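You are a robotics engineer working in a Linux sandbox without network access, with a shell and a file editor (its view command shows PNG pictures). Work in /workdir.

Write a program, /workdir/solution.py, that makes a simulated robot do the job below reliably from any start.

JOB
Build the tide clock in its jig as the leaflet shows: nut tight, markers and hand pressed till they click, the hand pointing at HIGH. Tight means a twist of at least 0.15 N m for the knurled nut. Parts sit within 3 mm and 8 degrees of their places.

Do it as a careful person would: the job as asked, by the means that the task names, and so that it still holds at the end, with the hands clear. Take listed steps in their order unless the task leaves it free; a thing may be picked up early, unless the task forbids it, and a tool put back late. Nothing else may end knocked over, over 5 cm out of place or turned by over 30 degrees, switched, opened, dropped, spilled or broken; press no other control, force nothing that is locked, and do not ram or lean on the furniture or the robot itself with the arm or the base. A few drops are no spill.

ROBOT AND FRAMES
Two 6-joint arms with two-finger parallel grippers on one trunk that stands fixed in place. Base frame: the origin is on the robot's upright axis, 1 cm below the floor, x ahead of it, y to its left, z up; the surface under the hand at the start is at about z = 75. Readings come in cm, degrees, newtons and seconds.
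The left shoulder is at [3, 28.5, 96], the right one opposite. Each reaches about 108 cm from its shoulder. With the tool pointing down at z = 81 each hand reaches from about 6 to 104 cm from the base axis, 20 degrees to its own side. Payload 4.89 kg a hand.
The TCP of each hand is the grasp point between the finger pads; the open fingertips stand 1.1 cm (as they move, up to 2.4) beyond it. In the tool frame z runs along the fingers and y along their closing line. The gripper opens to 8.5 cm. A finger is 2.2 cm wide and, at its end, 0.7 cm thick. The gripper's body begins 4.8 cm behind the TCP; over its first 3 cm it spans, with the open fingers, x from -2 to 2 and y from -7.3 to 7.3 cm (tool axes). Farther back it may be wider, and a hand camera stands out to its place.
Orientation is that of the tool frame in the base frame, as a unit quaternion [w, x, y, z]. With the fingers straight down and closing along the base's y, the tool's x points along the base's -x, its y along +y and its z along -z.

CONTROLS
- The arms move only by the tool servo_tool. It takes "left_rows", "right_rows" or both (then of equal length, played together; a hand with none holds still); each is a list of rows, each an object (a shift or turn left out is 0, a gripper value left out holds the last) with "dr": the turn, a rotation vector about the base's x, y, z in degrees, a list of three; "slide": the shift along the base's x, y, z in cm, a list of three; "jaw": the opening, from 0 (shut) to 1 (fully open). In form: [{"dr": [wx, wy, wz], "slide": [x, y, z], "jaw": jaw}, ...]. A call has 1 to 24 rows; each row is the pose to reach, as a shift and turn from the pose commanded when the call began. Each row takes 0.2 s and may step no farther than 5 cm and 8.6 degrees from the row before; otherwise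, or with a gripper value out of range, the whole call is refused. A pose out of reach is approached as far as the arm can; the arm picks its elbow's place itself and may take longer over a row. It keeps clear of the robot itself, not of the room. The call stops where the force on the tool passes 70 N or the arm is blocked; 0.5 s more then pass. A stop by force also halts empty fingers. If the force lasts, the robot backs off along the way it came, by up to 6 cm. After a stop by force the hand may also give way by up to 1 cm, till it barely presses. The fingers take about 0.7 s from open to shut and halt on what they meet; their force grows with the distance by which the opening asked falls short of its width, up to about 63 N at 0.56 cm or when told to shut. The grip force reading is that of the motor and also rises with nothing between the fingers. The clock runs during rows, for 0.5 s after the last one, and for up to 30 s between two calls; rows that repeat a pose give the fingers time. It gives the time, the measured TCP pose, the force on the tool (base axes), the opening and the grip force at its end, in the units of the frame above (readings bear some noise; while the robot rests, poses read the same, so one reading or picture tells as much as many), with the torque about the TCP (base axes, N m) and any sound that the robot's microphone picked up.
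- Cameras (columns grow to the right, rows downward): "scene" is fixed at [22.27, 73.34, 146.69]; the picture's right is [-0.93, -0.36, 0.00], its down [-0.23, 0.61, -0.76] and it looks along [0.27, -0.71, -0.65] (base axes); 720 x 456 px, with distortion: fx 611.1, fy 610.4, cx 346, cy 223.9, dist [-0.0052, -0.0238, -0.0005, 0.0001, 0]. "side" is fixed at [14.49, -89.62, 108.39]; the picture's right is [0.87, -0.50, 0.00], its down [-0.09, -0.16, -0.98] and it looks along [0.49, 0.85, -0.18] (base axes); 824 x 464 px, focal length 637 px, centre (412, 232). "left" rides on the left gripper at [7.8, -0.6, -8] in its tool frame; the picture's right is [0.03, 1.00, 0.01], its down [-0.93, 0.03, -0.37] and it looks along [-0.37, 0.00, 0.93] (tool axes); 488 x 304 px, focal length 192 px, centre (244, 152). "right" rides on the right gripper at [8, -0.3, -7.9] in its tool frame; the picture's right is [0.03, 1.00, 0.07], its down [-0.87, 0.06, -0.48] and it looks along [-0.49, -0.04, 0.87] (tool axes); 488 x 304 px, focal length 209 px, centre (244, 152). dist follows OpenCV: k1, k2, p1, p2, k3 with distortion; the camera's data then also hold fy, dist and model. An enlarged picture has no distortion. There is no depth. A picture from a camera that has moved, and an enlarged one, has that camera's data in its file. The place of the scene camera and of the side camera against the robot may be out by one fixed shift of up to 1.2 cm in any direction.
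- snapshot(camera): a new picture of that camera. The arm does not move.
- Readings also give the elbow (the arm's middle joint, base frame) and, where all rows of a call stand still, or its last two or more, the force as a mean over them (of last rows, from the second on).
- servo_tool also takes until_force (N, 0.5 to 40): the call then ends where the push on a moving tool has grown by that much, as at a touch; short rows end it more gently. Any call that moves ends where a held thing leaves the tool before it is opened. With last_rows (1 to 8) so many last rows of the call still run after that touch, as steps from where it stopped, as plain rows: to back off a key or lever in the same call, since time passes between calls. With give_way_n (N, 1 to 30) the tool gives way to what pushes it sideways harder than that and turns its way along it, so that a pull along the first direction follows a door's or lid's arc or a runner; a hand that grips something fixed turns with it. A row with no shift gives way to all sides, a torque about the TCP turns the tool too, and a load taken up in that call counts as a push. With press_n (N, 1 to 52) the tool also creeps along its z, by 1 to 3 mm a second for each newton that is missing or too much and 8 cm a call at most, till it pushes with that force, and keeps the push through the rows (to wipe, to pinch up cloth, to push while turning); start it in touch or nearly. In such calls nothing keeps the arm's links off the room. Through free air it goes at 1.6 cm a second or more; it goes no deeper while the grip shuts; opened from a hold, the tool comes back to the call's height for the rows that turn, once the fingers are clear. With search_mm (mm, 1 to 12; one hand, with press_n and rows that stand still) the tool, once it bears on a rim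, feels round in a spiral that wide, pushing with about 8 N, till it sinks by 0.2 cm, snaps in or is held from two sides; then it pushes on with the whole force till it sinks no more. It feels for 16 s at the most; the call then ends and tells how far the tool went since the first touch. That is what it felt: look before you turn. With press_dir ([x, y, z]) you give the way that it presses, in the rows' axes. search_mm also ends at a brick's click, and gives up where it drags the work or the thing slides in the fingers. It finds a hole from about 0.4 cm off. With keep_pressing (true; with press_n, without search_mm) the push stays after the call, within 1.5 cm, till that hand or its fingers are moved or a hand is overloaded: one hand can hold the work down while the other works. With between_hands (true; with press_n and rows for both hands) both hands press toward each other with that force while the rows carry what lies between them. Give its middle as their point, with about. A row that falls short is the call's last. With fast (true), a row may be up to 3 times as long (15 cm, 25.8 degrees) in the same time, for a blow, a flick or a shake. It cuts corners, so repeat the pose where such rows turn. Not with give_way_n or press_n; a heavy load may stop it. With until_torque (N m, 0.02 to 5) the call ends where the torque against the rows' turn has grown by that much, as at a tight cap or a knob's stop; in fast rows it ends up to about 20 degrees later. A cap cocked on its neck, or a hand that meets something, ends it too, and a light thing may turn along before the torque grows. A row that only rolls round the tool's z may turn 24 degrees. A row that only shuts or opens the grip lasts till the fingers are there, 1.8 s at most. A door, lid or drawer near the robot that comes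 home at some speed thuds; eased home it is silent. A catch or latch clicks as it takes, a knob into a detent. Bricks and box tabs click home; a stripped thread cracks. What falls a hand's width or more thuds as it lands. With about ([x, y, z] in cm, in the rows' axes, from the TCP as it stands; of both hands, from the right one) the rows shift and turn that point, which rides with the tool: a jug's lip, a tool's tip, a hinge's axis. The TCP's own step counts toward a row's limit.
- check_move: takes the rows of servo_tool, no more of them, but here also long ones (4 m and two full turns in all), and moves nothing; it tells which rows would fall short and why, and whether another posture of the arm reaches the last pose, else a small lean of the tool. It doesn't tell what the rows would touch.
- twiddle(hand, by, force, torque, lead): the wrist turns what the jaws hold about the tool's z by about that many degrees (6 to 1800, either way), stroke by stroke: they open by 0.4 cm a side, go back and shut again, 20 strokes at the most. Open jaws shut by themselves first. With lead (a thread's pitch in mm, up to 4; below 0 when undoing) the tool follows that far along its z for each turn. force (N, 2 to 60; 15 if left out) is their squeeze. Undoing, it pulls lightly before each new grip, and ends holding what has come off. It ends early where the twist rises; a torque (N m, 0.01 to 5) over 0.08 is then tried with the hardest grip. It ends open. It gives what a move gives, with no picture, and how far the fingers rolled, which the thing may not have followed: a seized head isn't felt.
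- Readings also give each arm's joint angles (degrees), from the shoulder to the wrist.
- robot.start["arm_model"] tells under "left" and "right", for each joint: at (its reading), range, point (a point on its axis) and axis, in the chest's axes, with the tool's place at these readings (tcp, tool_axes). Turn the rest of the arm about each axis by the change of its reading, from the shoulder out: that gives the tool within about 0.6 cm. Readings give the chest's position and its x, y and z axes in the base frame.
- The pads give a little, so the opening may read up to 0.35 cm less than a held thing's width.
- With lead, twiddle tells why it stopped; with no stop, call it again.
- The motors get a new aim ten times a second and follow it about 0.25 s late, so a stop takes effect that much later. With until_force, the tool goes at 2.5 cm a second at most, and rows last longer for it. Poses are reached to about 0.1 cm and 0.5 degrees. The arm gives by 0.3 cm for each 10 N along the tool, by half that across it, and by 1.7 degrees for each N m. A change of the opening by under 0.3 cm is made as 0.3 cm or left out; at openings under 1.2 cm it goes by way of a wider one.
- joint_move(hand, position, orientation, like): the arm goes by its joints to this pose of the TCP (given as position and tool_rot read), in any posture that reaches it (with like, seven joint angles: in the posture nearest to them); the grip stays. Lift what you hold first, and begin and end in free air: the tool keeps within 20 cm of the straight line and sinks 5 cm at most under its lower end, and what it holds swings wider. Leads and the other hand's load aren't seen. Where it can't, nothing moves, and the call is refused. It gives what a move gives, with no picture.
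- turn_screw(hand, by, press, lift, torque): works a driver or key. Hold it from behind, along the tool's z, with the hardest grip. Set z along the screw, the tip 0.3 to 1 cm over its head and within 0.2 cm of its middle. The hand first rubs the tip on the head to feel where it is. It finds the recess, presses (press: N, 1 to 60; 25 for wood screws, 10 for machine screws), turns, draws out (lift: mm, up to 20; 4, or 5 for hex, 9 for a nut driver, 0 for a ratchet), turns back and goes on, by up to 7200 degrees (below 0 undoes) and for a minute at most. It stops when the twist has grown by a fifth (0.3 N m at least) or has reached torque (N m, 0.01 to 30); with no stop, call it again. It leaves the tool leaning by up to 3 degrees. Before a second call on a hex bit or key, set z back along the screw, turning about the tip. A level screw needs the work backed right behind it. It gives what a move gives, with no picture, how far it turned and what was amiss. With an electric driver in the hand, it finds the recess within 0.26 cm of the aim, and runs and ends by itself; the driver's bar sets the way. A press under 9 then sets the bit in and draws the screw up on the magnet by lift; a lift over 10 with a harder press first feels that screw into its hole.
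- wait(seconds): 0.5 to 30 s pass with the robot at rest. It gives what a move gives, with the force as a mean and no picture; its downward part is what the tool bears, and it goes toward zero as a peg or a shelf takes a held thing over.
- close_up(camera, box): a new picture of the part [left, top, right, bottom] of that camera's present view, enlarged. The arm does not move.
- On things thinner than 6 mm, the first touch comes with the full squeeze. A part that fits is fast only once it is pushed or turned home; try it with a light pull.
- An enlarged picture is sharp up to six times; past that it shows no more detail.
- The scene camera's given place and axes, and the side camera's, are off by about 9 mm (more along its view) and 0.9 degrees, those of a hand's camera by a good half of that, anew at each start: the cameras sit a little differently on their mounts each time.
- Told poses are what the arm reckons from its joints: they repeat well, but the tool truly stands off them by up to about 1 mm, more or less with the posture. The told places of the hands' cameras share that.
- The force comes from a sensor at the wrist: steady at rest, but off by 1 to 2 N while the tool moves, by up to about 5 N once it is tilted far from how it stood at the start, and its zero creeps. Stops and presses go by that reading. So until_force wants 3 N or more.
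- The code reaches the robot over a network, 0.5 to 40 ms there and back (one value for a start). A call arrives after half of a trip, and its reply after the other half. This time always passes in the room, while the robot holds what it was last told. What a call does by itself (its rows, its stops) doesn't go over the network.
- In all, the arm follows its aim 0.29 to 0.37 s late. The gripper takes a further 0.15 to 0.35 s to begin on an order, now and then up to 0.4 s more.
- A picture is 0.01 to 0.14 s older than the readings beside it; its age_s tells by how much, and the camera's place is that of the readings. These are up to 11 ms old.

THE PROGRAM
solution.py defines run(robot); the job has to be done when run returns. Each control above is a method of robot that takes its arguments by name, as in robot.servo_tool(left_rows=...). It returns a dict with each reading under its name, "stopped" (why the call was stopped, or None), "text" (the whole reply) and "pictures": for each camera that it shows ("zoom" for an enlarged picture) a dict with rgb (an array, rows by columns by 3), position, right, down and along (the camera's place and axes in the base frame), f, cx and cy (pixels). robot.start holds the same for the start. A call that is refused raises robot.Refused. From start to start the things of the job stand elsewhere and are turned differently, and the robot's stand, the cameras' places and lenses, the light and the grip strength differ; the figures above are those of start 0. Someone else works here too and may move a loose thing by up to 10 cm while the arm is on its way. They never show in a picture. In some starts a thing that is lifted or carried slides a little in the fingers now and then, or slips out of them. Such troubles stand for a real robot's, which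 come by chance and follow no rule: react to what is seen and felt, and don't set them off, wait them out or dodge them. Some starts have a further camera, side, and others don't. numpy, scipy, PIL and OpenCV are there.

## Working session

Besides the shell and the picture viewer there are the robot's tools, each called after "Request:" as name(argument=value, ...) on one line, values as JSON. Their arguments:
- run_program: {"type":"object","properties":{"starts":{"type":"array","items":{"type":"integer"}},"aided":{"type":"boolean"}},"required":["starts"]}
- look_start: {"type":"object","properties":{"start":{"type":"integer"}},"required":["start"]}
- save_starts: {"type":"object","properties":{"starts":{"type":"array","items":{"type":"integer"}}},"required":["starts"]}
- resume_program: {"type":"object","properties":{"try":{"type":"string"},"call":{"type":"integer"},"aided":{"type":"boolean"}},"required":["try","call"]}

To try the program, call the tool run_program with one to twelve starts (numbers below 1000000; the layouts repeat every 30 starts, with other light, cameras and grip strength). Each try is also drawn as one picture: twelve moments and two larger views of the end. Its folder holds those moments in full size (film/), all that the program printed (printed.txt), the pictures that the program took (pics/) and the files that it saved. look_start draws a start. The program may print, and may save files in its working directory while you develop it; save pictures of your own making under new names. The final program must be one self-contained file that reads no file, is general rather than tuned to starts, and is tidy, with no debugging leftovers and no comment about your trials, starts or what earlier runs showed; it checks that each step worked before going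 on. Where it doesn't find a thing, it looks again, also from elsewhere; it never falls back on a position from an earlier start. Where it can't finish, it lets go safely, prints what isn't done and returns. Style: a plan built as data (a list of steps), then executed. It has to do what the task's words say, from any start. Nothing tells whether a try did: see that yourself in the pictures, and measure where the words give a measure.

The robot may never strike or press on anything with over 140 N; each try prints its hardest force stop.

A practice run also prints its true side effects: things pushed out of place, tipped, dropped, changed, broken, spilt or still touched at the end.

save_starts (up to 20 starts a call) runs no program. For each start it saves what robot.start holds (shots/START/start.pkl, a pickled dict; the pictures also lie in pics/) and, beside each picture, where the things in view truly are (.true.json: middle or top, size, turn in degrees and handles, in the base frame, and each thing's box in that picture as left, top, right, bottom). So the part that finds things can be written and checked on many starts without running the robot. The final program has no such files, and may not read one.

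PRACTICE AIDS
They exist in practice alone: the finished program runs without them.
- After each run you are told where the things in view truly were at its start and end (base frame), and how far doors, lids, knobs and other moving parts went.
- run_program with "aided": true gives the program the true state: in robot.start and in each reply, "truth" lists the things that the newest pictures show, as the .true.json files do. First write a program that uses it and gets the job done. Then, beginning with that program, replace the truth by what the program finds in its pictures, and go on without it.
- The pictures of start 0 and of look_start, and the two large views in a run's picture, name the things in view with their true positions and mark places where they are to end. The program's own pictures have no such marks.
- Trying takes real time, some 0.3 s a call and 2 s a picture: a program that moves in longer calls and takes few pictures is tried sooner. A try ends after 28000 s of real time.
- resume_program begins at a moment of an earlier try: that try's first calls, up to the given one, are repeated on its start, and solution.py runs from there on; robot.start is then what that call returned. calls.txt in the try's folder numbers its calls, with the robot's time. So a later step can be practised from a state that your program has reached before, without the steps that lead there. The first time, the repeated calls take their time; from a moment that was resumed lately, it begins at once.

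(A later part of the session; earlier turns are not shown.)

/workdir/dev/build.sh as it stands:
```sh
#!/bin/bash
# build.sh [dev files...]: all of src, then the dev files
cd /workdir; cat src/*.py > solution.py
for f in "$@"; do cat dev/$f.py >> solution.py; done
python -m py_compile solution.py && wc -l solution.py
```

```bash
cd /workdir/dev && sed -i "s/^_DROPS=.*/_DROPS={'nut':(0.3,1.0),'white marker':(0.85,1.0),'hand':(0.1,1.0),'brown marker':(0.1,0.9),'green marker':(0.6,1.0)}/" stress.py && ./build.sh trace full stress && cat trace.py full.py l.sh p.py
```

```text
2414 solution.py

# ---- dev tracing
import pickle as _pk, io as _io, time as _time, traceback as _tb
np.set_printoptions(precision=2,suppress=True,linewidth=250)
_LOG=open('log.txt','w'); NCALL=[0]; VERB=[True]; _T=[0.0]
def note(*a):
    print(f'#{NCALL[0]}',*[f'{x:.3f}' if isinstance(x,(float,np.floating)) else x for x in a],file=_LOG,flush=True)
def where(e): return ' '.join(f.name for f in _tb.extract_tb(e.__traceback__)[1:])
class _Proxy:
    def __init__(s,r): s._r=r; s.start=r.start; s.Refused=r.Refused
    def __getattr__(s,n):
        f=getattr(s._r,n)
        def g(**k):
            dt=_time.process_time()-_T[0]
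            if dt>4: note('  . cpu',dt)
            NCALL[0]+=1
            try: r=f(**k)
            finally: _T[0]=_time.process_time()
            if n in('snapshot','close_up'): note('  . pic',k.get('camera'))
            if n=='check_move' and 'every row is in reach' not in r['text']: note('  . check',r['text'][:200].replace('\n',' '))
            return r
        return g
_call=Rig.call
def _tcall(self,control,**kw):
    r=_call(self,control,**kw)
    extra={k:v for k,v in r.items() if not k.startswith(('left_','right_','chest','left j','right j')) and k not in('text','pictures','truth','time_s') and v is not None}
    if extra.get('stopped'): extra={k:v for k,v in extra.items() if not k.startswith('stopped ')};extra['stopped']=extra['stopped'].replace('the force on the tool changed by as much as was asked','FORCE').split('; the commanded')[0]
    o={k:v for k,v in kw.items() if not k.endswith('_rows')}
    s=f"  . t{r['time_s']} {control if control!='servo_tool' else ''} {o or ''}"
    for a in self.arms:
        if a.side+'_rows' in kw or kw.get('hand')==a.side: s+=f" {a.side[0].upper()}{a.pose.p} F{a.force} T{a.torque} w{a.opening} g{r[a.side+'_grasp_force']}"
    if any(k not in('stopped','heard') for k in extra) and control=='servo_tool': s='!!'+s
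    note(s,extra or '')
    return r
Rig.call=_tcall
Arm.torque=property(lambda s:np.array(s.rig.state[s.side+"_ft_torque"],float))
Pose.__repr__=lambda s:f"<{s.p} "+(f"axis{heading(s.axis):.0f}" if 12<s.tilt<168 else f"yaw{s.yaw:.1f}")+f" tilt{s.tilt:.1f}>"
class _P(_pk.Pickler):
    def persistent_id(s,o):
        if isinstance(o,_Proxy): return 'robot'
        if isinstance(o,type) and globals().get(o.__name__) is o and o.__module__==Pose.__module__: return o.__name__
def checkpoint(bench,tag,**more):
    st=bench.rig.state; bench.rig.state=None
    with open(f'ck_{NCALL[0]}_{tag}.pkl','wb') as f: _P(f,protocol=1).dump(dict(bench=bench,n=NCALL[0],**more))
    bench.rig.state=st; note('CHECKPOINT',tag)
def restore(robot,blob):
    class U(_pk.Unpickler):
        def persistent_load(s,k): return robot if k=='robot' else globals()[k]
    d=U(_io.BytesIO(blob)).load(); d['bench'].rig.state=robot.start; NCALL[0]=d['n']
    return d
Part.seat=Part.clicks=None
_BLOB=None
def run(robot):
    robot=_Proxy(robot);k0=0
    try:
        if _BLOB:
            import base64;d=restore(robot,base64.b64decode(_BLOB));b,steps,k0=d['bench'],d['steps'],d.get('k',0)
        else:
            b=Bench(robot);steps=persist(b,Step('stock',take_stock));note(steps)
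        for k,step in enumerate(assembly(steps)):
            if k<k0: continue
            if k>=globals().get('_STOP',99): break
            checkpoint(b,str(k),steps=steps,k=k);note('STEP',step[0])
            persist(b,step)
        else: print('DONE');note('DONE')
    except Exception: note(_tb.format_exc()); print(_tb.format_exc()[-100:])
    stand_down(b)
#!/bin/bash
# l.sh RUN [from [to [width]]]: notes of a run
f=$(ls /workdir/runs/${1/./_start}/log.txt /workdir/runs/$1_*/log.txt 2>/dev/null | head -1)
awk -v a=${2:-0} -v b=${3:-99999} '{n=substr($1,2)+0; if ($1!~/^#/ || (n>=a && n<=b)) print}' $f | grep -E "${ALL:+.|}"'twiddle|!!|heard|cpu|\. check|^#[0-9]+ +[a-zA-Z]|^[^#]' | grep -v -e CHECKP -e '\. pic' | sed -e 's/ s[01]\.[0-9]*>/>/g' -e "s/{'hand.*lead': 1.0}//" -e 's/  */ /g' | cut -c1-${4:-170}
"p.py RUN COLS callno... : montage of pictures by call number"
import sys;sys.path.insert(0,'/workdir/dev')
from util import *
B=bycall(sys.argv[1]);ims=[]
for a in sys.argv[3:]:
  for n in range(int(a.split(':')[0]),int(a.split(':')[-1])+1):
    if n in B:
        im=np.array(Image.open(B[n]).convert('RGB'))
        if im.shape[1]==488: im=im[::-1,::-1].copy()
        cv2.putText(im,str(n),(3,18),0,.6,(255,255,0),2); ims.append(im)
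c=int(sys.argv[2]); w=min(488,1400//c)
mont(ims,c,'/workdir/v/m.png',size=(w,w*304//488))
```

Request:
run_program(starts=[67,64,69,70,61,45])

```text
start 67: the program ran to its end; ended at 1615 s after 1133 calls; force stops 0; side effects: none; picture: runs/033_start67/film.png
truly, at the start (base frame, cm): clock movement middle [39.1, 25.0, 76.1], turned 143.0 degrees; tide dial middle [58.6, 32.5, 78.4], turned -82.0 degrees; dial washer middle [49.2, -8.7, 75.1], turned -8.0 degrees; sea glass marker middle [60.9, -16.2, 75.4], turned 132.0 degrees; sea glass marker middle [61.5, -20.9, 75.4], turned -4.0 degrees; sea glass marker middle [70.8, -26.7, 74.3], turned 137.0 degrees; sea glass marker middle [59.7, -6.9, 75.4], turned -10.0 degrees; sea glass marker middle [56.7, -21.5, 75.4], turned 138.0 degrees; sea glass marker middle [72.2, 5.5, 74.4], turned 47.0 degrees; sea glass marker middle [54.9, -7.6, 75.4], turned 70.0 degrees; sea glass marker middle [73.6, -12.2, 74.4], turned 176.0 degrees; sea glass marker middle [60.3, -11.6, 75.4], turned 79.0 degrees; sea glass marker middle [68.9, -11.6, 74.4], turned 64.0 degrees; sea glass marker middle [56.1, -16.8, 75.4], turned -51.0 degrees; sea glass marker middle [55.5, -12.2, 75.4], turned 1.0 degrees; knurled nut middle [48.0, -12.0, 74.4], turned 48.0 degrees
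truly, at the end (base frame, cm): clock movement middle [59.7, 10.6, 77.3], turned -86.0 degrees; tide dial middle [58.4, 10.5, 77.1], turned -86.0 degrees; dial washer middle [58.4, 10.6, 77.8], turned -3.0 degrees; sea glass marker middle [65.8, 11.1, 77.9], turned 106.0 degrees; sea glass marker middle [62.6, 4.5, 77.9], turned 16.0 degrees; sea glass marker middle [52.4, 6.4, 77.9], turned 95.0 degrees; sea glass marker middle [59.0, 3.2, 77.9], turned -19.0 degrees; sea glass marker middle [65.0, 7.3, 77.9], turned 143.0 degrees; sea glass marker middle [55.2, 3.9, 77.9], turned -160.0 degrees; sea glass marker middle [51.1, 10.0, 77.9], turned 64.0 degrees; sea glass marker middle [64.5, 14.7, 77.9], turned 107.0 degrees; sea glass marker middle [61.6, 17.1, 77.9], turned 84.0 degrees; sea glass marker middle [57.9, 17.9, 77.9], turned -41.0 degrees; sea glass marker middle [54.3, 16.6, 77.9], turned -31.0 degrees; sea glass marker middle [51.8, 13.7, 77.9], turned -55.0 degrees; knurled nut middle [58.4, 10.5, 78.4], turned -37.0 degrees
set the movement into the jig: the left arm was stopped on its way
set the movement into the jig: the movement was not gripped
screw the nut tight: the nut was not gripped
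screw the nut tight: dropped
press the white marker in at 3 o'clock: dropped
press the brown marker in at 6 o'clock: dropped
press the green marker in at 7 o'clock: dropped
press the green marker in at 7 o'clock: the green marker did not click
press the green marker in at 7 o'clock: the green marker did not click
press the green marker in at 7 o'clock: the green marker did not click
press the green marker in at 7 o'clock: the green marker did not go into its place
press the hand on, pointing at HIGH: dropped
DONE

start 64: the program ran to its end; ended at 1315 s after 861 calls; force stops 0; side effects: none; picture: runs/033_start64/film.png
truly, at the start (base frame, cm): clock movement middle [46.4, -4.8, 76.6], turned -8.0 degrees; tide dial middle [60.8, 15.0, 79.1], turned -41.0 degrees; dial washer middle [56.0, -22.7, 75.7], turned 17.0 degrees; sea glass marker middle [68.8, -32.0, 75.9], turned 138.0 degrees; sea glass marker middle [70.8, -22.5, 75.9], turned -167.0 degrees; sea glass marker middle [84.4, -28.2, 75.0], turned -42.0 degrees; sea glass marker middle [62.1, -43.4, 75.0], turned 36.0 degrees; sea glass marker middle [62.1, -25.0, 75.9], turned 42.0 degrees; sea glass marker middle [67.6, -27.8, 75.9], turned -10.0 degrees; sea glass marker middle [66.5, -23.7, 75.9], turned 158.0 degrees; sea glass marker middle [72.0, -26.6, 75.9], turned 77.0 degrees; sea glass marker middle [65.5, -12.0, 75.0], turned -83.0 degrees; sea glass marker middle [61.0, -20.8, 75.9], turned 165.0 degrees; sea glass marker middle [58.3, -32.3, 75.4], turned 48.0 degrees; sea glass marker middle [69.6, -18.3, 75.9], turned 152.0 degrees; knurled nut middle [47.6, -24.1, 74.6], turned 17.0 degrees
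truly, at the end (base frame, cm): clock movement middle [61.8, -0.3, 77.7], turned -87.0 degrees; tide dial middle [60.7, -0.3, 77.5], turned -86.0 degrees; dial washer middle [60.7, -0.4, 78.2], turned 48.0 degrees; sea glass marker middle [67.4, 0.1, 78.3], turned -174.0 degrees; sea glass marker middle [66.7, -3.3, 78.3], turned -72.0 degrees; sea glass marker middle [55.0, -4.1, 78.3], turned -56.0 degrees; sea glass marker middle [60.2, 6.4, 78.3], turned -88.0 degrees; sea glass marker middle [64.4, -6.0, 78.3], turned 61.0 degrees; sea glass marker middle [57.7, -6.4, 78.3], turned -9.0 degrees; sea glass marker middle [53.9, -0.8, 78.3], turned 169.0 degrees; sea glass marker middle [56.9, 5.3, 78.3], turned 111.0 degrees; sea glass marker middle [66.3, 3.4, 78.3], turned -57.0 degrees; sea glass marker middle [61.1, -7.1, 78.3], turned 4.0 degrees; sea glass marker middle [63.7, 5.7, 78.3], turned -131.0 degrees; sea glass marker middle [54.6, 2.7, 78.3], turned -173.0 degrees; knurled nut middle [60.7, -0.4, 78.7], turned -170.0 degrees
screw the nut tight: dropped
press the white marker in at 3 o'clock: dropped
press the brown marker in at 6 o'clock: dropped
press the green marker in at 7 o'clock: dropped
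press the hand on, pointing at HIGH: dropped
press the hand on, pointing at HIGH: the hand was not gripped
press the hand on, pointing at HIGH: the hand was not gripped
DONE

start 69: the program ran to its end; ended at 733 s after 450 calls; force stops 0; side effects: none; picture: runs/033_start69/film.png
truly, at the start (base frame, cm): clock movement middle [37.7, 16.9, 75.6], turned -130.0 degrees; tide dial middle [57.7, 18.2, 78.1], turned 21.0 degrees; dial washer middle [46.6, -14.3, 74.6], turned 174.0 degrees; sea glass marker middle [50.2, -20.2, 74.9], turned -10.0 degrees; sea glass marker middle [48.5, -24.4, 74.9], turned -135.0 degrees; sea glass marker middle [51.9, -39.5, 74.0], turned -71.0 degrees; sea glass marker middle [61.6, -34.9, 74.0], turned 101.0 degrees; sea glass marker middle [69.5, -30.4, 74.0], turned -96.0 degrees; sea glass marker middle [51.8, -16.1, 74.9], turned -72.0 degrees; sea glass marker middle [54.5, -21.9, 74.9], turned -131.0 degrees; sea glass marker middle [58.8, -23.6, 74.9], turned -174.0 degrees; sea glass marker middle [52.9, -26.1, 74.9], turned -60.0 degrees; sea glass marker middle [56.1, -17.8, 74.9], turned -127.0 degrees; sea glass marker middle [60.5, -19.5, 74.9], turned 82.0 degrees; sea glass marker middle [66.0, -38.1, 73.9], turned -108.0 degrees; knurled nut middle [44.1, -23.7, 74.0], turned -90.0 degrees
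truly, at the end (base frame, cm): clock movement middle [55.8, 0.9, 76.8], turned -95.0 degrees; tide dial middle [54.6, 1.1, 76.5], turned -95.0 degrees; dial washer middle [54.6, 1.0, 77.3], turned -161.0 degrees; sea glass marker middle [61.5, 0.5, 77.3], turned -15.0 degrees; sea glass marker middle [48.5, -24.4, 74.9], turned -135.0 degrees; sea glass marker middle [51.9, -39.5, 74.0], turned -71.0 degrees; sea glass marker middle [61.6, -34.9, 74.0], turned 101.0 degrees; sea glass marker middle [69.5, -30.4, 74.0], turned -96.0 degrees; sea glass marker middle [51.8, -16.1, 74.9], turned -72.0 degrees; sea glass marker middle [47.6, 1.7, 78.3], turned -100.0 degrees; sea glass marker middle [58.8, -23.6, 74.9], turned -174.0 degrees; sea glass marker middle [52.9, -26.1, 74.9], turned -60.0 degrees; sea glass marker middle [54.0, -5.9, 77.3], turned 77.0 degrees; sea glass marker middle [60.5, -19.5, 74.9], turned 82.0 degrees; sea glass marker middle [66.0, -38.1, 73.9], turned -108.0 degrees; knurled nut middle [54.6, 1.0, 77.8], turned -166.0 degrees
screw the nut tight: dropped
screw the nut tight: the nut was not gripped
press the white marker in at 3 o'clock: dropped
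press the brown marker in at 6 o'clock: dropped
press the brown marker in at 6 o'clock: the brown marker does not stand in its place
press the brown marker in at 6 o'clock: the brown marker does not stand in its place
press the brown marker in at 6 o'clock: the brown marker does not stand in its place
press the brown marker in at 6 o'clock: the brown marker does not stand in its place
press the brown marker in at 6 o'clock: the brown marker does not stand in its place
press the brown marker in at 6 o'clock: the brown marker does not stand in its place
ack("could not " + step.title)
<run_path>.Setback: could not press the brown marker in at 6 o'clock

start 70: the program ran to its end; ended at 2860 s after 2046 calls; force stops 0; side effects: none; picture: runs/033_start70/film.png
truly, at the start (base frame, cm): clock movement middle [47.0, 24.9, 76.5], turned -167.0 degrees; tide dial middle [65.1, 28.1, 79.0], turned -172.0 degrees; dial washer middle [49.7, -12.0, 75.6], turned -150.0 degrees; sea glass marker middle [56.7, -19.4, 75.9], turned 69.0 degrees; sea glass marker middle [55.0, -10.6, 75.9], turned 70.0 degrees; sea glass marker middle [57.7, -34.5, 74.9], turned -179.0 degrees; sea glass marker middle [49.9, -31.0, 74.9], turned -39.0 degrees; sea glass marker middle [60.5, -14.1, 75.9], turned -114.0 degrees; sea glass marker middle [61.3, -18.5, 75.9], turned -148.0 degrees; sea glass marker middle [64.2, -8.8, 75.9], turned -93.0 degrees; sea glass marker middle [79.2, -21.3, 74.9], turned 110.0 degrees; sea glass marker middle [59.6, -9.7, 75.9], turned -22.0 degrees; sea glass marker middle [73.4, -20.7, 74.9], turned 71.0 degrees; sea glass marker middle [55.9, -15.0, 75.9], turned 168.0 degrees; sea glass marker middle [73.6, -25.2, 74.9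], turned 158.0 degrees; knurled nut middle [52.4, -17.1, 74.9], turned -156.0 degrees
truly, at the end (base frame, cm): clock movement middle [61.9, 8.0, 77.8], turned -93.0 degrees; tide dial middle [60.7, 8.0, 77.5], turned -93.0 degrees; dial washer middle [60.6, 8.0, 78.2], turned -139.0 degrees; sea glass marker middle [67.7, 7.6, 78.3], turned 126.0 degrees; sea glass marker middle [66.6, 4.1, 78.3], turned 67.0 degrees; sea glass marker middle [54.4, 4.8, 78.3], turned -62.0 degrees; sea glass marker middle [60.3, 0.9, 78.3], turned 72.0 degrees; sea glass marker middle [63.9, 1.7, 78.3], turned -145.0 degrees; sea glass marker middle [56.9, 2.0, 78.3], turned -150.0 degrees; sea glass marker middle [53.7, 8.3, 78.3], turned -54.0 degrees; sea glass marker middle [57.5, 14.2, 78.3], turned 82.0 degrees; sea glass marker middle [64.5, 13.9, 78.3], turned -18.0 degrees; sea glass marker middle [61.1, 15.0, 78.3], turned 76.0 degrees; sea glass marker middle [54.8, 11.8, 78.3], turned -164.0 degrees; sea glass marker middle [67.0, 11.2, 78.3], turned -120.0 degrees; knurled nut middle [60.6, 8.0, 78.8], turned -16.0 degrees
screw the nut tight: dropped
press the white marker in at 3 o'clock: dropped
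press the brown marker in at 6 o'clock: dropped
press the green marker in at 7 o'clock: dropped
press the hand on, pointing at HIGH: dropped
press the hand on, pointing at HIGH: the fingers met something beside the hand
press the hand on, pointing at HIGH: no hand was found
press the hand on, pointing at HIGH: no hand was found
press the hand on, pointing at HIGH: no hand was found
press the hand on, pointing at HIGH: no hand was found
press the hand on, pointing at HIGH: no hand was found
etback("could not " + step.title)
<run_path>.Setback: could not press the hand on, pointing at HIGH

start 61: the program ran to its end; ended at 347 s after 281 calls; force stops 0; side effects: none; picture: runs/033_start61/film.png
truly, at the start (base frame, cm): clock movement middle [43.2, 17.7, 77.5], turned 84.0 degrees; tide dial middle [64.6, 22.9, 79.9], turned 15.0 degrees; dial washer middle [47.7, -17.5, 76.5], turned -27.0 degrees; sea glass marker middle [58.2, -18.5, 76.8], turned 119.0 degrees; sea glass marker middle [53.3, -17.8, 76.8], turned -180.0 degrees; sea glass marker middle [73.6, -36.8, 75.8], turned 80.0 degrees; sea glass marker middle [56.9, -40.6, 75.8], turned -168.0 degrees; sea glass marker middle [71.0, -25.7, 75.8], turned -71.0 degrees; sea glass marker middle [56.9, -27.8, 76.8], turned 133.0 degrees; sea glass marker middle [62.5, -23.8, 76.8], turned 156.0 degrees; sea glass marker middle [57.6, -23.1, 76.8], turned 77.0 degrees; sea glass marker middle [73.3, -9.3, 75.8], turned -31.0 degrees; sea glass marker middle [52.7, -22.5, 76.8], turned -9.0 degrees; sea glass marker middle [52.1, -27.1, 76.8], turned -129.0 degrees; sea glass marker middle [83.6, -30.6, 75.8], turned 43.0 degrees; knurled nut middle [47.3, -21.2, 75.8], turned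 -8.0 degrees
truly, at the end (base frame, cm): clock movement middle [61.8, -2.6, 78.8], turned -93.0 degrees; tide dial middle [64.6, 22.9, 79.9], turned 15.0 degrees; dial washer middle [47.7, -17.5, 76.5], turned -27.0 degrees; sea glass marker middle [58.2, -18.5, 76.8], turned 119.0 degrees; sea glass marker middle [53.3, -17.8, 76.8], turned -180.0 degrees; sea glass marker middle [73.6, -36.8, 75.8], turned 80.0 degrees; sea glass marker middle [56.9, -40.6, 75.8], turned -168.0 degrees; sea glass marker middle [71.0, -25.7, 75.8], turned -71.0 degrees; sea glass marker middle [56.9, -27.8, 76.8], turned 133.0 degrees; sea glass marker middle [62.5, -23.8, 76.8], turned 156.0 degrees; sea glass marker middle [57.6, -23.1, 76.8], turned 77.0 degrees; sea glass marker middle [73.3, -9.3, 75.8], turned -31.0 degrees; sea glass marker middle [52.7, -22.5, 76.8], turned -9.0 degrees; sea glass marker middle [52.1, -27.1, 76.8], turned -129.0 degrees; sea glass marker middle [83.6, -30.6, 75.8], turned 43.0 degrees; knurled nut middle [47.3, -21.2, 75.8], turned -8.0 degrees
set the movement into the jig: the movement does not sit in the jig's pocket
set the movement into the jig: the movement does not sit in the jig's pocket
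set the movement into the jig: the movement does not sit in the jig's pocket
set the movement into the jig: the movement does not sit in the jig's pocket
set the movement into the jig: the movement does not sit in the jig's pocket
set the movement into the jig: the movement does not sit in the jig's pocket
set the movement into the jig: the movement does not sit in the jig's pocket
aise Setback("could not " + step.title)
<run_path>.Setback: could not set the movement into the jig

start 45: the program ran to its end; ended at 1738 s after 1116 calls; force stops 0; side effects: none; picture: runs/033_start45/film.png
truly, at the start (base frame, cm): clock movement middle [28.5, 8.2, 76.2], turned 88.0 degrees; tide dial middle [46.7, 12.6, 78.5], turned -83.0 degrees; dial washer middle [39.6, -23.3, 75.3], turned 19.0 degrees; sea glass marker middle [46.1, -31.3, 75.6], turned -174.0 degrees; sea glass marker middle [46.3, -17.4, 74.5], turned -109.0 degrees; sea glass marker middle [62.5, -38.3, 74.6], turned 38.0 degrees; sea glass marker middle [29.6, -29.1, 74.6], turned -25.0 degrees; sea glass marker middle [55.2, -25.7, 75.6], turned 5.0 degrees; sea glass marker middle [60.5, -19.2, 74.6], turned -151.0 degrees; sea glass marker middle [50.4, -26.2, 75.6], turned 174.0 degrees; sea glass marker middle [61.8, -32.9, 74.6], turned 76.0 degrees; sea glass marker middle [53.0, -18.1, 74.9], turned -87.0 degrees; sea glass marker middle [50.9, -30.8, 75.6], turned -121.0 degrees; sea glass marker middle [45.7, -26.7, 75.6], turned 152.0 degrees; sea glass marker middle [46.0, -45.0, 74.6], turned -112.0 degrees; knurled nut middle [25.3, -21.6, 74.2], turned -122.0 degrees
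truly, at the end (base frame, cm): clock movement middle [48.2, -4.2, 77.5], turned -92.0 degrees; tide dial middle [46.9, -4.2, 77.2], turned -91.0 degrees; dial washer middle [46.9, -4.1, 78.0], turned 30.0 degrees; sea glass marker middle [54.2, -4.4, 78.1], turned -115.0 degrees; sea glass marker middle [53.1, -7.9, 78.1], turned 29.0 degrees; sea glass marker middle [50.4, -10.5, 78.1], turned 105.0 degrees; sea glass marker middle [47.1, 3.1, 78.1], turned 173.0 degrees; sea glass marker middle [40.6, -7.6, 78.1], turned 111.0 degrees; sea glass marker middle [43.2, -10.3, 78.1], turned 151.0 degrees; sea glass marker middle [39.7, -4.0, 78.1], turned -170.0 degrees; sea glass marker middle [43.5, 2.2, 78.1], turned -87.0 degrees; sea glass marker middle [50.7, 2.0, 78.1], turned -165.0 degrees; sea glass marker middle [46.8, -11.4, 78.1], turned -109.0 degrees; sea glass marker middle [53.3, -0.7, 78.1], turned -104.0 degrees; sea glass marker middle [40.8, -0.4, 78.1], turned -109.0 degrees; knurled nut middle [46.9, -4.2, 78.6], turned 169.0 degrees
screw the nut tight: the nut was not gripped
screw the nut tight: dropped
press the white marker in at 3 o'clock: dropped
press the white marker in at 3 o'clock: the fingers met something beside the white marker
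press the brown marker in at 6 o'clock: the brown marker is no longer where it was
press the brown marker in at 6 o'clock: dropped
press the green marker in at 7 o'clock: dropped
press the hand on, pointing at HIGH: dropped
press the hand on, pointing at HIGH: the hand is no longer where it was
press the hand on, pointing at HIGH: the fingers met something beside the hand
press the hand on, pointing at HIGH: the fingers met something beside the hand
press the hand on, pointing at HIGH: the fingers met something beside the hand
press the hand on, pointing at HIGH: the fingers met something beside the hand
press the hand on, pointing at HIGH: the fingers met something beside the hand
etback("could not " + step.title)
<run_path>.Setback: could not press the hand on, pointing at HIGH
```

```bash
cd /workdir/dev && ./l.sh 033.61 0 140 200
```

```text
#10 dial <[64.43 23.16 79.7 ] yaw104.0 tilt0.0> 0.999 1
#13 jig? <[60.3 -2.2 75.36] yaw-3.5 tilt0.0> 0.965
#29 calibrated left 5 [-0.16 0.02 -0.07 -0.23 -0.08 -0.69] <[64.52 22.94 80.51] yaw104.7 tilt0.1> 0.012 1.021 [-0.08 -0.13]
#35 jig <[60.43 -2.56 76.36] yaw-2.9 tilt0.0> 0.974
#41 leaflet <[16.25 0.1 -1.46] axis-180 tilt59.6> 0.994
#47 leaflet reads 1.000 ['blue', 'green', 'green', 'white', 'green', 'green', 'brown', 'aqua', 'aqua', 'white', 'aqua', 'aqua'] [{'white', 'brown', 'blue'}, {'white', 'green'}, {'white', 'aqua'}] [-0.
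#47 STEP set the movement into the jig
#56 movement <[44.42 17.58 74.84] yaw173.5 tilt0.0> 0.829
#59 take movement <[44.42 17.58 74.84] yaw173.5 tilt0.0> left <[44.42 17.58 77.66] yaw173.5 tilt180.0> 20.109 7.059 True
#60 stands movement [-0.06 0.01 0. ] 0.770
#62 gripped 6.010 6.006
#66 bring movement <[60.44 -2.56 79.24] yaw-2.9 tilt179.8>
#67 regauge movement [-0.03 0.02 -0.02] 0.986 0.799
#72 felt [0. 0. 0.] [0. 0. 0.] -0.233 -0.250 [ 0.2 -0.2 0.4]
#81 movement sits <[ 0.09 0.03 -0.31] yaw-0.0 tilt0.8> 0.701
#81 SETBACK set the movement into the jig Setback("the movement does not sit in the jig's pocket") fit_movement
#90 movement <[60.52 -2.51 76. ] yaw-3.0 tilt0.0> 0.688
#93 SLIDE movement 0.477
#93 take movement <[60.52 -2.51 76.47] yaw-3.0 tilt0.0> left <[60.52 -2.51 79.31] yaw177.0 tilt180.0> 24.272 7.088 True
#96 gripped 6.010 6.006
#99 bring movement <[60.44 -2.56 79.19] yaw177.1 tilt179.9>
#100 regauge movement [0.15 0.01 0.11] 0.958 0.930
#105 felt [0. 0. 0.] [0. 0. 0.] -0.029 -0.250 [ 0. -0.2 4.7]
#114 movement sits <[ 0.18 -0.02 -0.38] yaw-0.0 tilt0.8> 0.800
#114 SETBACK set the movement into the jig Setback("the movement does not sit in the jig's pocket") fit_movement
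#123 movement <[60.58 -2.56 76.11] yaw-3.1 tilt0.0> 0.853
#126 take movement <[60.58 -2.56 76.11] yaw-3.1 tilt0.0> left <[60.58 -2.56 78.93] yaw176.9 tilt180.0> 22.792 7.063 True
#127 stands movement [0.02 0.03 0. ] 0.874
#129 gripped 6.010 6.006
#132 bring movement <[60.42 -2.56 79.22] yaw177.1 tilt179.8>
#133 regauge movement [-0.07 0.02 -0.06] 0.982 0.953
#138 felt [0. 0. 0.] [ 0.05 -0.02 0. ] -0.204 -0.250 [ 0.8 -0.1 0.4]
 File "solution.py", line 2375, in run
 persist(b,step)
 ~~~~~~~^^^^^^^^
 File "solution.py", line 2287, in persist
 raise Setback("could not " + step.title)
<run_path>.Setback: could not set the movement into the jig
```

```bash
cd /workdir/dev && ./l.sh 033.69 | sed -n '/STEP press the brown/,$p' | head -40
```

```text
#355 STEP press the brown marker in at 6 o'clock
#358 take brown marker <[ 54.51 -22. 74.69] yaw0.0 tilt0.0> right <[ 54.51 -22. 77.32] yaw-165.0 tilt180.0> 9.091 2.825 True
#359 stands brown marker [0.02 0.03 0. ] 0.978
#361 gripped 1.720 1.725
#365 DROPPED brown marker 0.541 <[ 51.27 -11.12 82.82] yaw-153.0 tilt179.7>
#365 SETBACK press the brown marker in at 6 o'clock Setback('dropped') fit_marker set_in bring _hover2
#370 stands marker [0. 0. 0.] 0.000
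#376 made out marker <[ 51.05 -11.74 74.21] axis-119 tilt90.0> 0.304 [ 0.52 -0.52]
#379 stands marker [0.01 0.01 0. ] 1.000
#379 stands marker [0. 0.02 0. ] 1.000
#379 stands marker [0.01 0.02 0. ] 1.000
#385 made out marker <[ 49.08 -11.59 73.63] yaw-0.0 tilt0.0> 0.770 [ 0.42 -0.53]
#388 take brown marker <[ 49.08 -11.59 73.63] yaw-0.0 tilt0.0> right <[ 49.08 -11.59 76.26] yaw-90.0 tilt180.0> 8.067 2.825 True
#389 stands brown marker [ 0.02 -0.04 0. ] 0.870
#391 gripped 1.720 1.725
#394 bring brown marker <[47.55 1.55 79.76] yaw-139.2 tilt179.8>
#395 regauge brown marker [ 0. -0.06 0.01] 0.971 0.529
#395 seat [-0.02 0.12 -0. ] 0.442
#400 felt [0. 0. 0.] [0. 0. 0.] 0.428 -0.100 [-1.1 -0.1 13.7]
#406 SETBACK press the brown marker in at 6 o'clock Setback('the brown marker does not stand in its place') fit_marker press_home
#411 stands marker [0.02 0.04 0. ] 1.000
#414 SETBACK press the brown marker in at 6 o'clock Setback('the brown marker does not stand in its place') fit_marker press_home
#419 stands marker [0.02 0.03 0. ] 1.000
#422 SETBACK press the brown marker in at 6 o'clock Setback('the brown marker does not stand in its place') fit_marker press_home
#427 stands marker [0.04 0.02 0. ] 1.000
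#430 SETBACK press the brown marker in at 6 o'clock Setback('the brown marker does not stand in its place') fit_marker press_home
#435 stands marker [0.03 0.02 0. ] 1.000
#438 SETBACK press the brown marker in at 6 o'clock Setback('the brown marker does not stand in its place') fit_marker press_home
#443 stands marker [0.01 0.04 0. ] 1.000
#446 SETBACK press the brown marker in at 6 o'clock Setback('the brown marker does not stand in its place') fit_marker press_home
#446 Traceback (most recent call last):
 File "solution.py", line 2375, in run
 persist(b,step)
 ~~~~~~~^^^^^^^^
 File "solution.py", line 2287, in persist
 raise Setback("could not " + step.title)
<run_path>.Setback: could not press the brown marker in at 6 o'clock
```

```bash
cd /workdir/runs && for f in 02[5-9]_*/log.txt 03*_*/log.txt; do echo "$(dirname $f) $(grep -m1 'calibrated left' $f | cut -d' ' -f4- | sed 's/  */ /g' | cut -c1-100) | $(grep -m1 '^#[0-9]* jig <' $f | sed 's/  */ /g'| cut -d' ' -f3-) | $(grep -m1 'gripped' $f| cut -d' ' -f3-) | $(grep -m1 'movement sits' $f | sed 's/  */ /g'| cut -d' ' -f4-)"; done | cut -c1-250
```

```text
025_start43 5 [-0.18 -0.45 -0.57 -0.25 0.52 -0.38] <[36.02 32.75 79.48] yaw15.8 tilt0.1> 0.028 0.844 [ 0.11 -0.2 | <[47.76 8.08 74.98] yaw5.0 tilt0.0> 0.949 | 5.470 5.484 | <[ 0.03 -0.05 -0.1 ] yaw-0.2 tilt1.0> 0.902
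025_start44 5 [ 0.33 -0.47 -0.23 0.26 0.19 0.33] <[55.79 28.33 79.42] yaw158.0 tilt0.1> 0.019 0.987 [ 0.08 -0.09 | <[56.36 9.63 75.06] yaw-3.7 tilt0.0> 0.900 | 5.530 5.523 | <[ 0.02 -0.05 -0.09] yaw-0.3 tilt0.4> 0.834
025_start51 5 [ 0.23 -0.15 0.19 -0.05 -0.08 0.25] <[47.29 26.55 79.35] yaw142.6 tilt0.0> 0.034 1.022 [-0.05 -0.0 | <[52.19 1.54 74.87] yaw1.7 tilt0.0> 0.968 | 5.410 5.398 | <[ 0.02 -0.03 -0.13] yaw0.1 tilt1.1> 0.927
025_start52 5 [ 0.25 -0.05 -1.3 0.52 -0.33 0.44] <[57.81 19.19 80.36] yaw80.7 tilt0.1> 0.032 1.003 [-0.01 -0.02] | <[52.12 -8.77 76.05] yaw-4.9 tilt0.0> 0.970 | 6.050 6.053 | <[ 0.04 -0.08 -0.26] yaw-0.1 tilt1.4> 0.871
025_start53 5 [-0.17 0.61 -1.48 0.31 -0.13 -0.16] <[41.12 45.36 80.55] yaw29.6 tilt0.1> 0.018 0.985 [-0.02 -0.08 | <[50.05 17.69 76.15] yaw5.5 tilt0.0> 0.960 | 5.310 5.334 | <[-0.03 -0.02 -0.18] yaw0.1 tilt0.7> 0.941
025_start54 5 [ 0.25 0.93 0.13 0.43 0.1 -0.33] <[50.5 29.07 80.02] yaw-85.4 tilt0.3> 0.019 0.862 [-0.02 -0.14] | <[51.54 10.03 75.74] yaw5.5 tilt0.0> 0.953 | 5.400 5.417 | <[ 0.01 -0.06 -0.09] yaw-0.3 tilt0.6> 0.819
025_start55 5 [-0.06 -0.13 0. -0.38 -0.02 0.09] <[45.78 31.14 79.12] yaw100.9 tilt0.0> 0.021 0.996 [ 0.08 -0.13] | <[44.86 13.67 74.96] yaw-0.1 tilt0.0> 0.887 | 5.350 5.378 | <[ 0.06 -0.04 -0.19] yaw0.4 tilt0.3> 0.896
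025_start56 5 [ 0.04 -0.18 0.14 -0.08 0.04 -0.46] <[70.35 23.93 79.16] yaw-62.8 tilt0.1> 0.015 0.906 [ 0.04 -0.1 | <[67.59 3.86 74.88] yaw-4.7 tilt0.0> 0.942 | 5.610 5.598 | <[ 0.04 -0.08 -0.03] yaw0.4 tilt2.0> 0.808
025_start57 5 [-0.14 -0.23 0.66 0.29 0.2 -0.09] <[84.73 36.1 79.28] yaw-80.0 tilt0.1> 0.012 0.944 [-0.03 -0.14] | <[80.04 6.87 74.87] yaw-2.4 tilt0.0> 0.967 | 5.740 5.711 | <[-0.02 0.04 -0.06] yaw-0.1 tilt1.3> 0.898
025_start58 5 [ 0.08 0.16 -0.23 0.68 -0.61 -0.3 ] <[51.21 28.73 78.43] yaw179.9 tilt0.2> 0.020 1.013 [-0.01 -0.0 | <[46.46 11.58 74.28] yaw-0.9 tilt0.0> 0.846 | 5.640 5.632 | <[-0.02 -0.01 -0.11] yaw0.1 tilt0.8> 0.915
025_start59 5 [ 0.13 0.46 0.26 -0.36 0.59 -0.08] <[62.73 26.13 78.64] yaw-30.6 tilt0.1> 0.028 0.848 [-0.02 -0.03 | <[62.91 8.82 74.36] yaw1.5 tilt0.0> 0.910 | 5.470 5.463 | <[ 0.09 0.04 -0.09] yaw0.3 tilt1.4> 0.750
027_start57  |  |  | 
028_start57  |  | 2.090 2.066 | 
029_start60 5 [ 0.31 -0.49 0.23 0. 0.11 -0.34] <[58.24 31.43 80.32] yaw76.7 tilt0.1> 0.017 0.964 [-0.03 -0.06] | <[59.76 7.99 76.2 ] yaw2.0 tilt0.0> 0.961 | 5.410 5.405 | <[ 0.02 -0.05 -0.19] yaw-0.2 tilt1.1> 0.845
029_start62 5 [-0.01 0.2 0.18 0.26 0.04 -0.33] <[48.48 38.85 79.08] yaw40.1 tilt0.2> 0.012 0.965 [ 0. -0.12] | <[48.6 13.07 74.79] yaw5.3 tilt0.0> 0.971 | 5.970 5.936 | <[ 0.05 -0.08 -0.11] yaw0.2 tilt0.6> 0.818
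029_start63 5 [ 0. -0.34 -1.32 0.3 -0.45 -0.27] <[57.82 30.46 78.61] yaw-0.8 tilt0.1> 0.018 0.932 [ 0.02 -0.1 ] | <[63.08 3.44 74.33] yaw5.4 tilt0.0> 0.965 | 5.830 5.859 | <[ 0.08 -0.08 -0.04] yaw0.1 tilt1.7> 0.785
029_start64 5 [ 0.15 0.05 -0.28 0.03 -0.66 0.07] <[60.76 14.96 79.69] yaw49.3 tilt0.1> 0.038 0.790 [-0.01 -0.13] | <[60.65 -0.41 75.32] yaw3.3 tilt0.0> 0.841 | 5.480 5.464 | <[ 0.03 0.08 -0.14] yaw-0.0 tilt1.3> 0.818
029_start67 5 [ 0.35 0.27 -1.15 0.45 0.29 0.11] <[58.53 32.47 78.99] yaw8.5 tilt0.1> 0.026 1.015 [-0.01 -0.07] | <[58.38 10.44 74.79] yaw4.2 tilt0.0> 0.964 | 5.960 5.952 | <[ 0.09 -0.01 -0.2 ] yaw0.2 tilt1.7> 0.915
029_start68 5 [ 0.7 0.06 1.06 -0.01 0.06 -0.24] <[53.6 13.65 78.93] yaw0.3 tilt0.0> 0.038 0.904 [ 0.03 -0.05] | <[54.52 -5.95 74.42] yaw-2.1 tilt0.0> 0.880 | 5.850 5.825 | <[ 0.02 0. -0.21] yaw0.0 tilt1.2> 0.873
029_start69 5 [-0.04 0.16 0.82 0.22 -0.13 -0.51] <[57.65 18.14 78.64] yaw110.8 tilt0.1> 0.022 0.944 [ 0.03 -0.11 | <[54.56 1.01 74.25] yaw-4.8 tilt0.0> 0.890 | 5.680 5.675 | <[ 0.01 -0.06 0. ] yaw0.4 tilt1.1> 0.628
029_start70 5 [-0.49 -0.14 -0.18 -0.09 -0.01 -0.4 ] <[64.96 28.11 79.59] yaw-81.8 tilt0.2> 0.024 0.956 [-0.03 -0 | <[60.48 7.94 75.36] yaw-3.1 tilt0.0> 0.956 | 5.730 5.728 | <[ 0.02 -0.03 -0.24] yaw0.1 tilt1.0> 0.797
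029_start86 5 [ 0.22 0.1 1.49 0.19 -0.05 0.33] <[70.4 23.93 79.24] yaw-62.9 tilt0.2> 0.026 0.916 [ 0.04 -0.12] | <[67.6 3.84 75.04] yaw-4.8 tilt0.0> 0.944 | 5.590 5.607 | <[ 0.06 -0.07 -0.14] yaw-0.0 tilt1.6> 0.808
029_start87 5 [ 0.18 0.46 -0.29 -0.01 0.22 -0.15] <[84.74 36.03 79.28] yaw-80.1 tilt0.1> 0.020 0.942 [-0.04 -0.0 | <[80.01 6.86 74.85] yaw-2.5 tilt0.0> 0.948 | 5.720 5.713 | <[-0.04 0.01 -0.08] yaw-0.2 tilt1.2> 0.879
030_start64 5 [ 0.16 0.06 -0.28 0.03 -0.66 0.05] <[60.75 14.96 79.68] yaw49.3 tilt0.1> 0.030 0.781 [-0.02 -0.13] | <[60.69 -0.4 75.26] yaw3.3 tilt0.0> 0.850 | 5.480 5.471 | <[-0.02 0.04 -0.01] yaw0.2 tilt1.1> 0.844
030_start67 5 [ 0.33 0.25 -1.15 0.44 0.34 0.16] <[58.51 32.48 79. ] yaw8.5 tilt0.2> 0.025 1.017 [-0.01 -0.07] | <[58.37 10.43 74.69] yaw4.2 tilt0.0> 0.973 | 5.960 5.946 | <[ 0.08 0.05 -0.13] yaw0.2 tilt0.9> 0.844
030_start69 5 [-0.05 0.14 0.83 0.18 -0.14 -0.42] <[57.65 18.13 78.63] yaw110.7 tilt0.1> 0.041 0.929 [ 0.03 -0.11 | <[54.55 0.98 74.3 ] yaw-4.9 tilt0.0> 0.880 | 5.680 5.672 | <[-0.06 0.04 -0.06] yaw0.2 tilt0.8> 0.848
030_start70 5 [-0.49 -0.14 -0.13 -0.06 0.01 -0.39] <[64.95 28.11 79.58] yaw-81.8 tilt0.2> 0.023 0.957 [-0.03 -0. | <[60.48 7.93 75.35] yaw-3.2 tilt0.0> 0.959 | 5.730 5.722 | 
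031_start64  |  |  | 
032_start64  |  |  | 
033_start45 5 [-0.27 0.36 1.64 0.21 0.38 -0.56] <[46.65 12.71 79.14] yaw7.4 tilt0.3> 0.018 0.919 [0.03 0. ] | <[46.97 -4.12 74.96] yaw-1.8 tilt0.0> 0.802 | 5.880 5.871 | <[-0.04 -0.02 -0.17] yaw-0.0 tilt1.0> 0.900
033_start61 5 [-0.16 0.02 -0.07 -0.23 -0.08 -0.69] <[64.52 22.94 80.51] yaw104.7 tilt0.1> 0.012 1.021 [-0.08 -0. | <[60.43 -2.56 76.36] yaw-2.9 tilt0.0> 0.974 | 6.010 6.006 | <[ 0.09 0.03 -0.31] yaw-0.0 tilt0.8> 0.701
033_start64 5 [ 0.15 0.05 -0.26 0. -0.67 0.08] <[60.76 14.96 79.68] yaw49.3 tilt0.1> 0.020 0.788 [-0.02 -0.13] | <[60.68 -0.42 75.29] yaw3.3 tilt0.0> 0.843 | 5.480 5.464 | <[ 0.04 0.07 -0.11] yaw0.0 tilt1.0> 0.784
033_start67 5 [ 0.34 0.28 -1.16 0.46 0.3 0.13] <[58.53 32.46 78.99] yaw8.5 tilt0.1> 0.013 1.007 [-0.01 -0.07] | <[58.37 10.44 74.79] yaw4.2 tilt0.0> 0.973 | 5.960 5.955 | <[ 0.05 -0.04 -0.26] yaw-0.2 tilt1.5> 0.811
033_start69 5 [-0.06 0.18 0.81 0.24 -0.13 -0.43] <[57.64 18.13 78.66] yaw110.8 tilt0.1> 0.023 0.955 [ 0.03 -0.11 | <[54.56 0.97 74.22] yaw-4.9 tilt0.0> 0.874 | 5.680 5.671 | <[-0.07 -0.05 0.09] yaw0.2 tilt0.6> 0.791
033_start70 5 [-0.5 -0.14 -0.14 -0.07 0. -0.38] <[64.96 28.11 79.59] yaw-81.8 tilt0.1> 0.020 0.963 [-0.03 -0.14] | <[60.48 7.94 75.36] yaw-3.2 tilt0.0> 0.956 | 5.730 5.721 | <[ 0.12 -0.04 -0.25] yaw0.2 tilt1.0> 0.792
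```

```bash
cd /workdir/dev && python p.py 033.69 3 371:412
```

```text
(no output)
```

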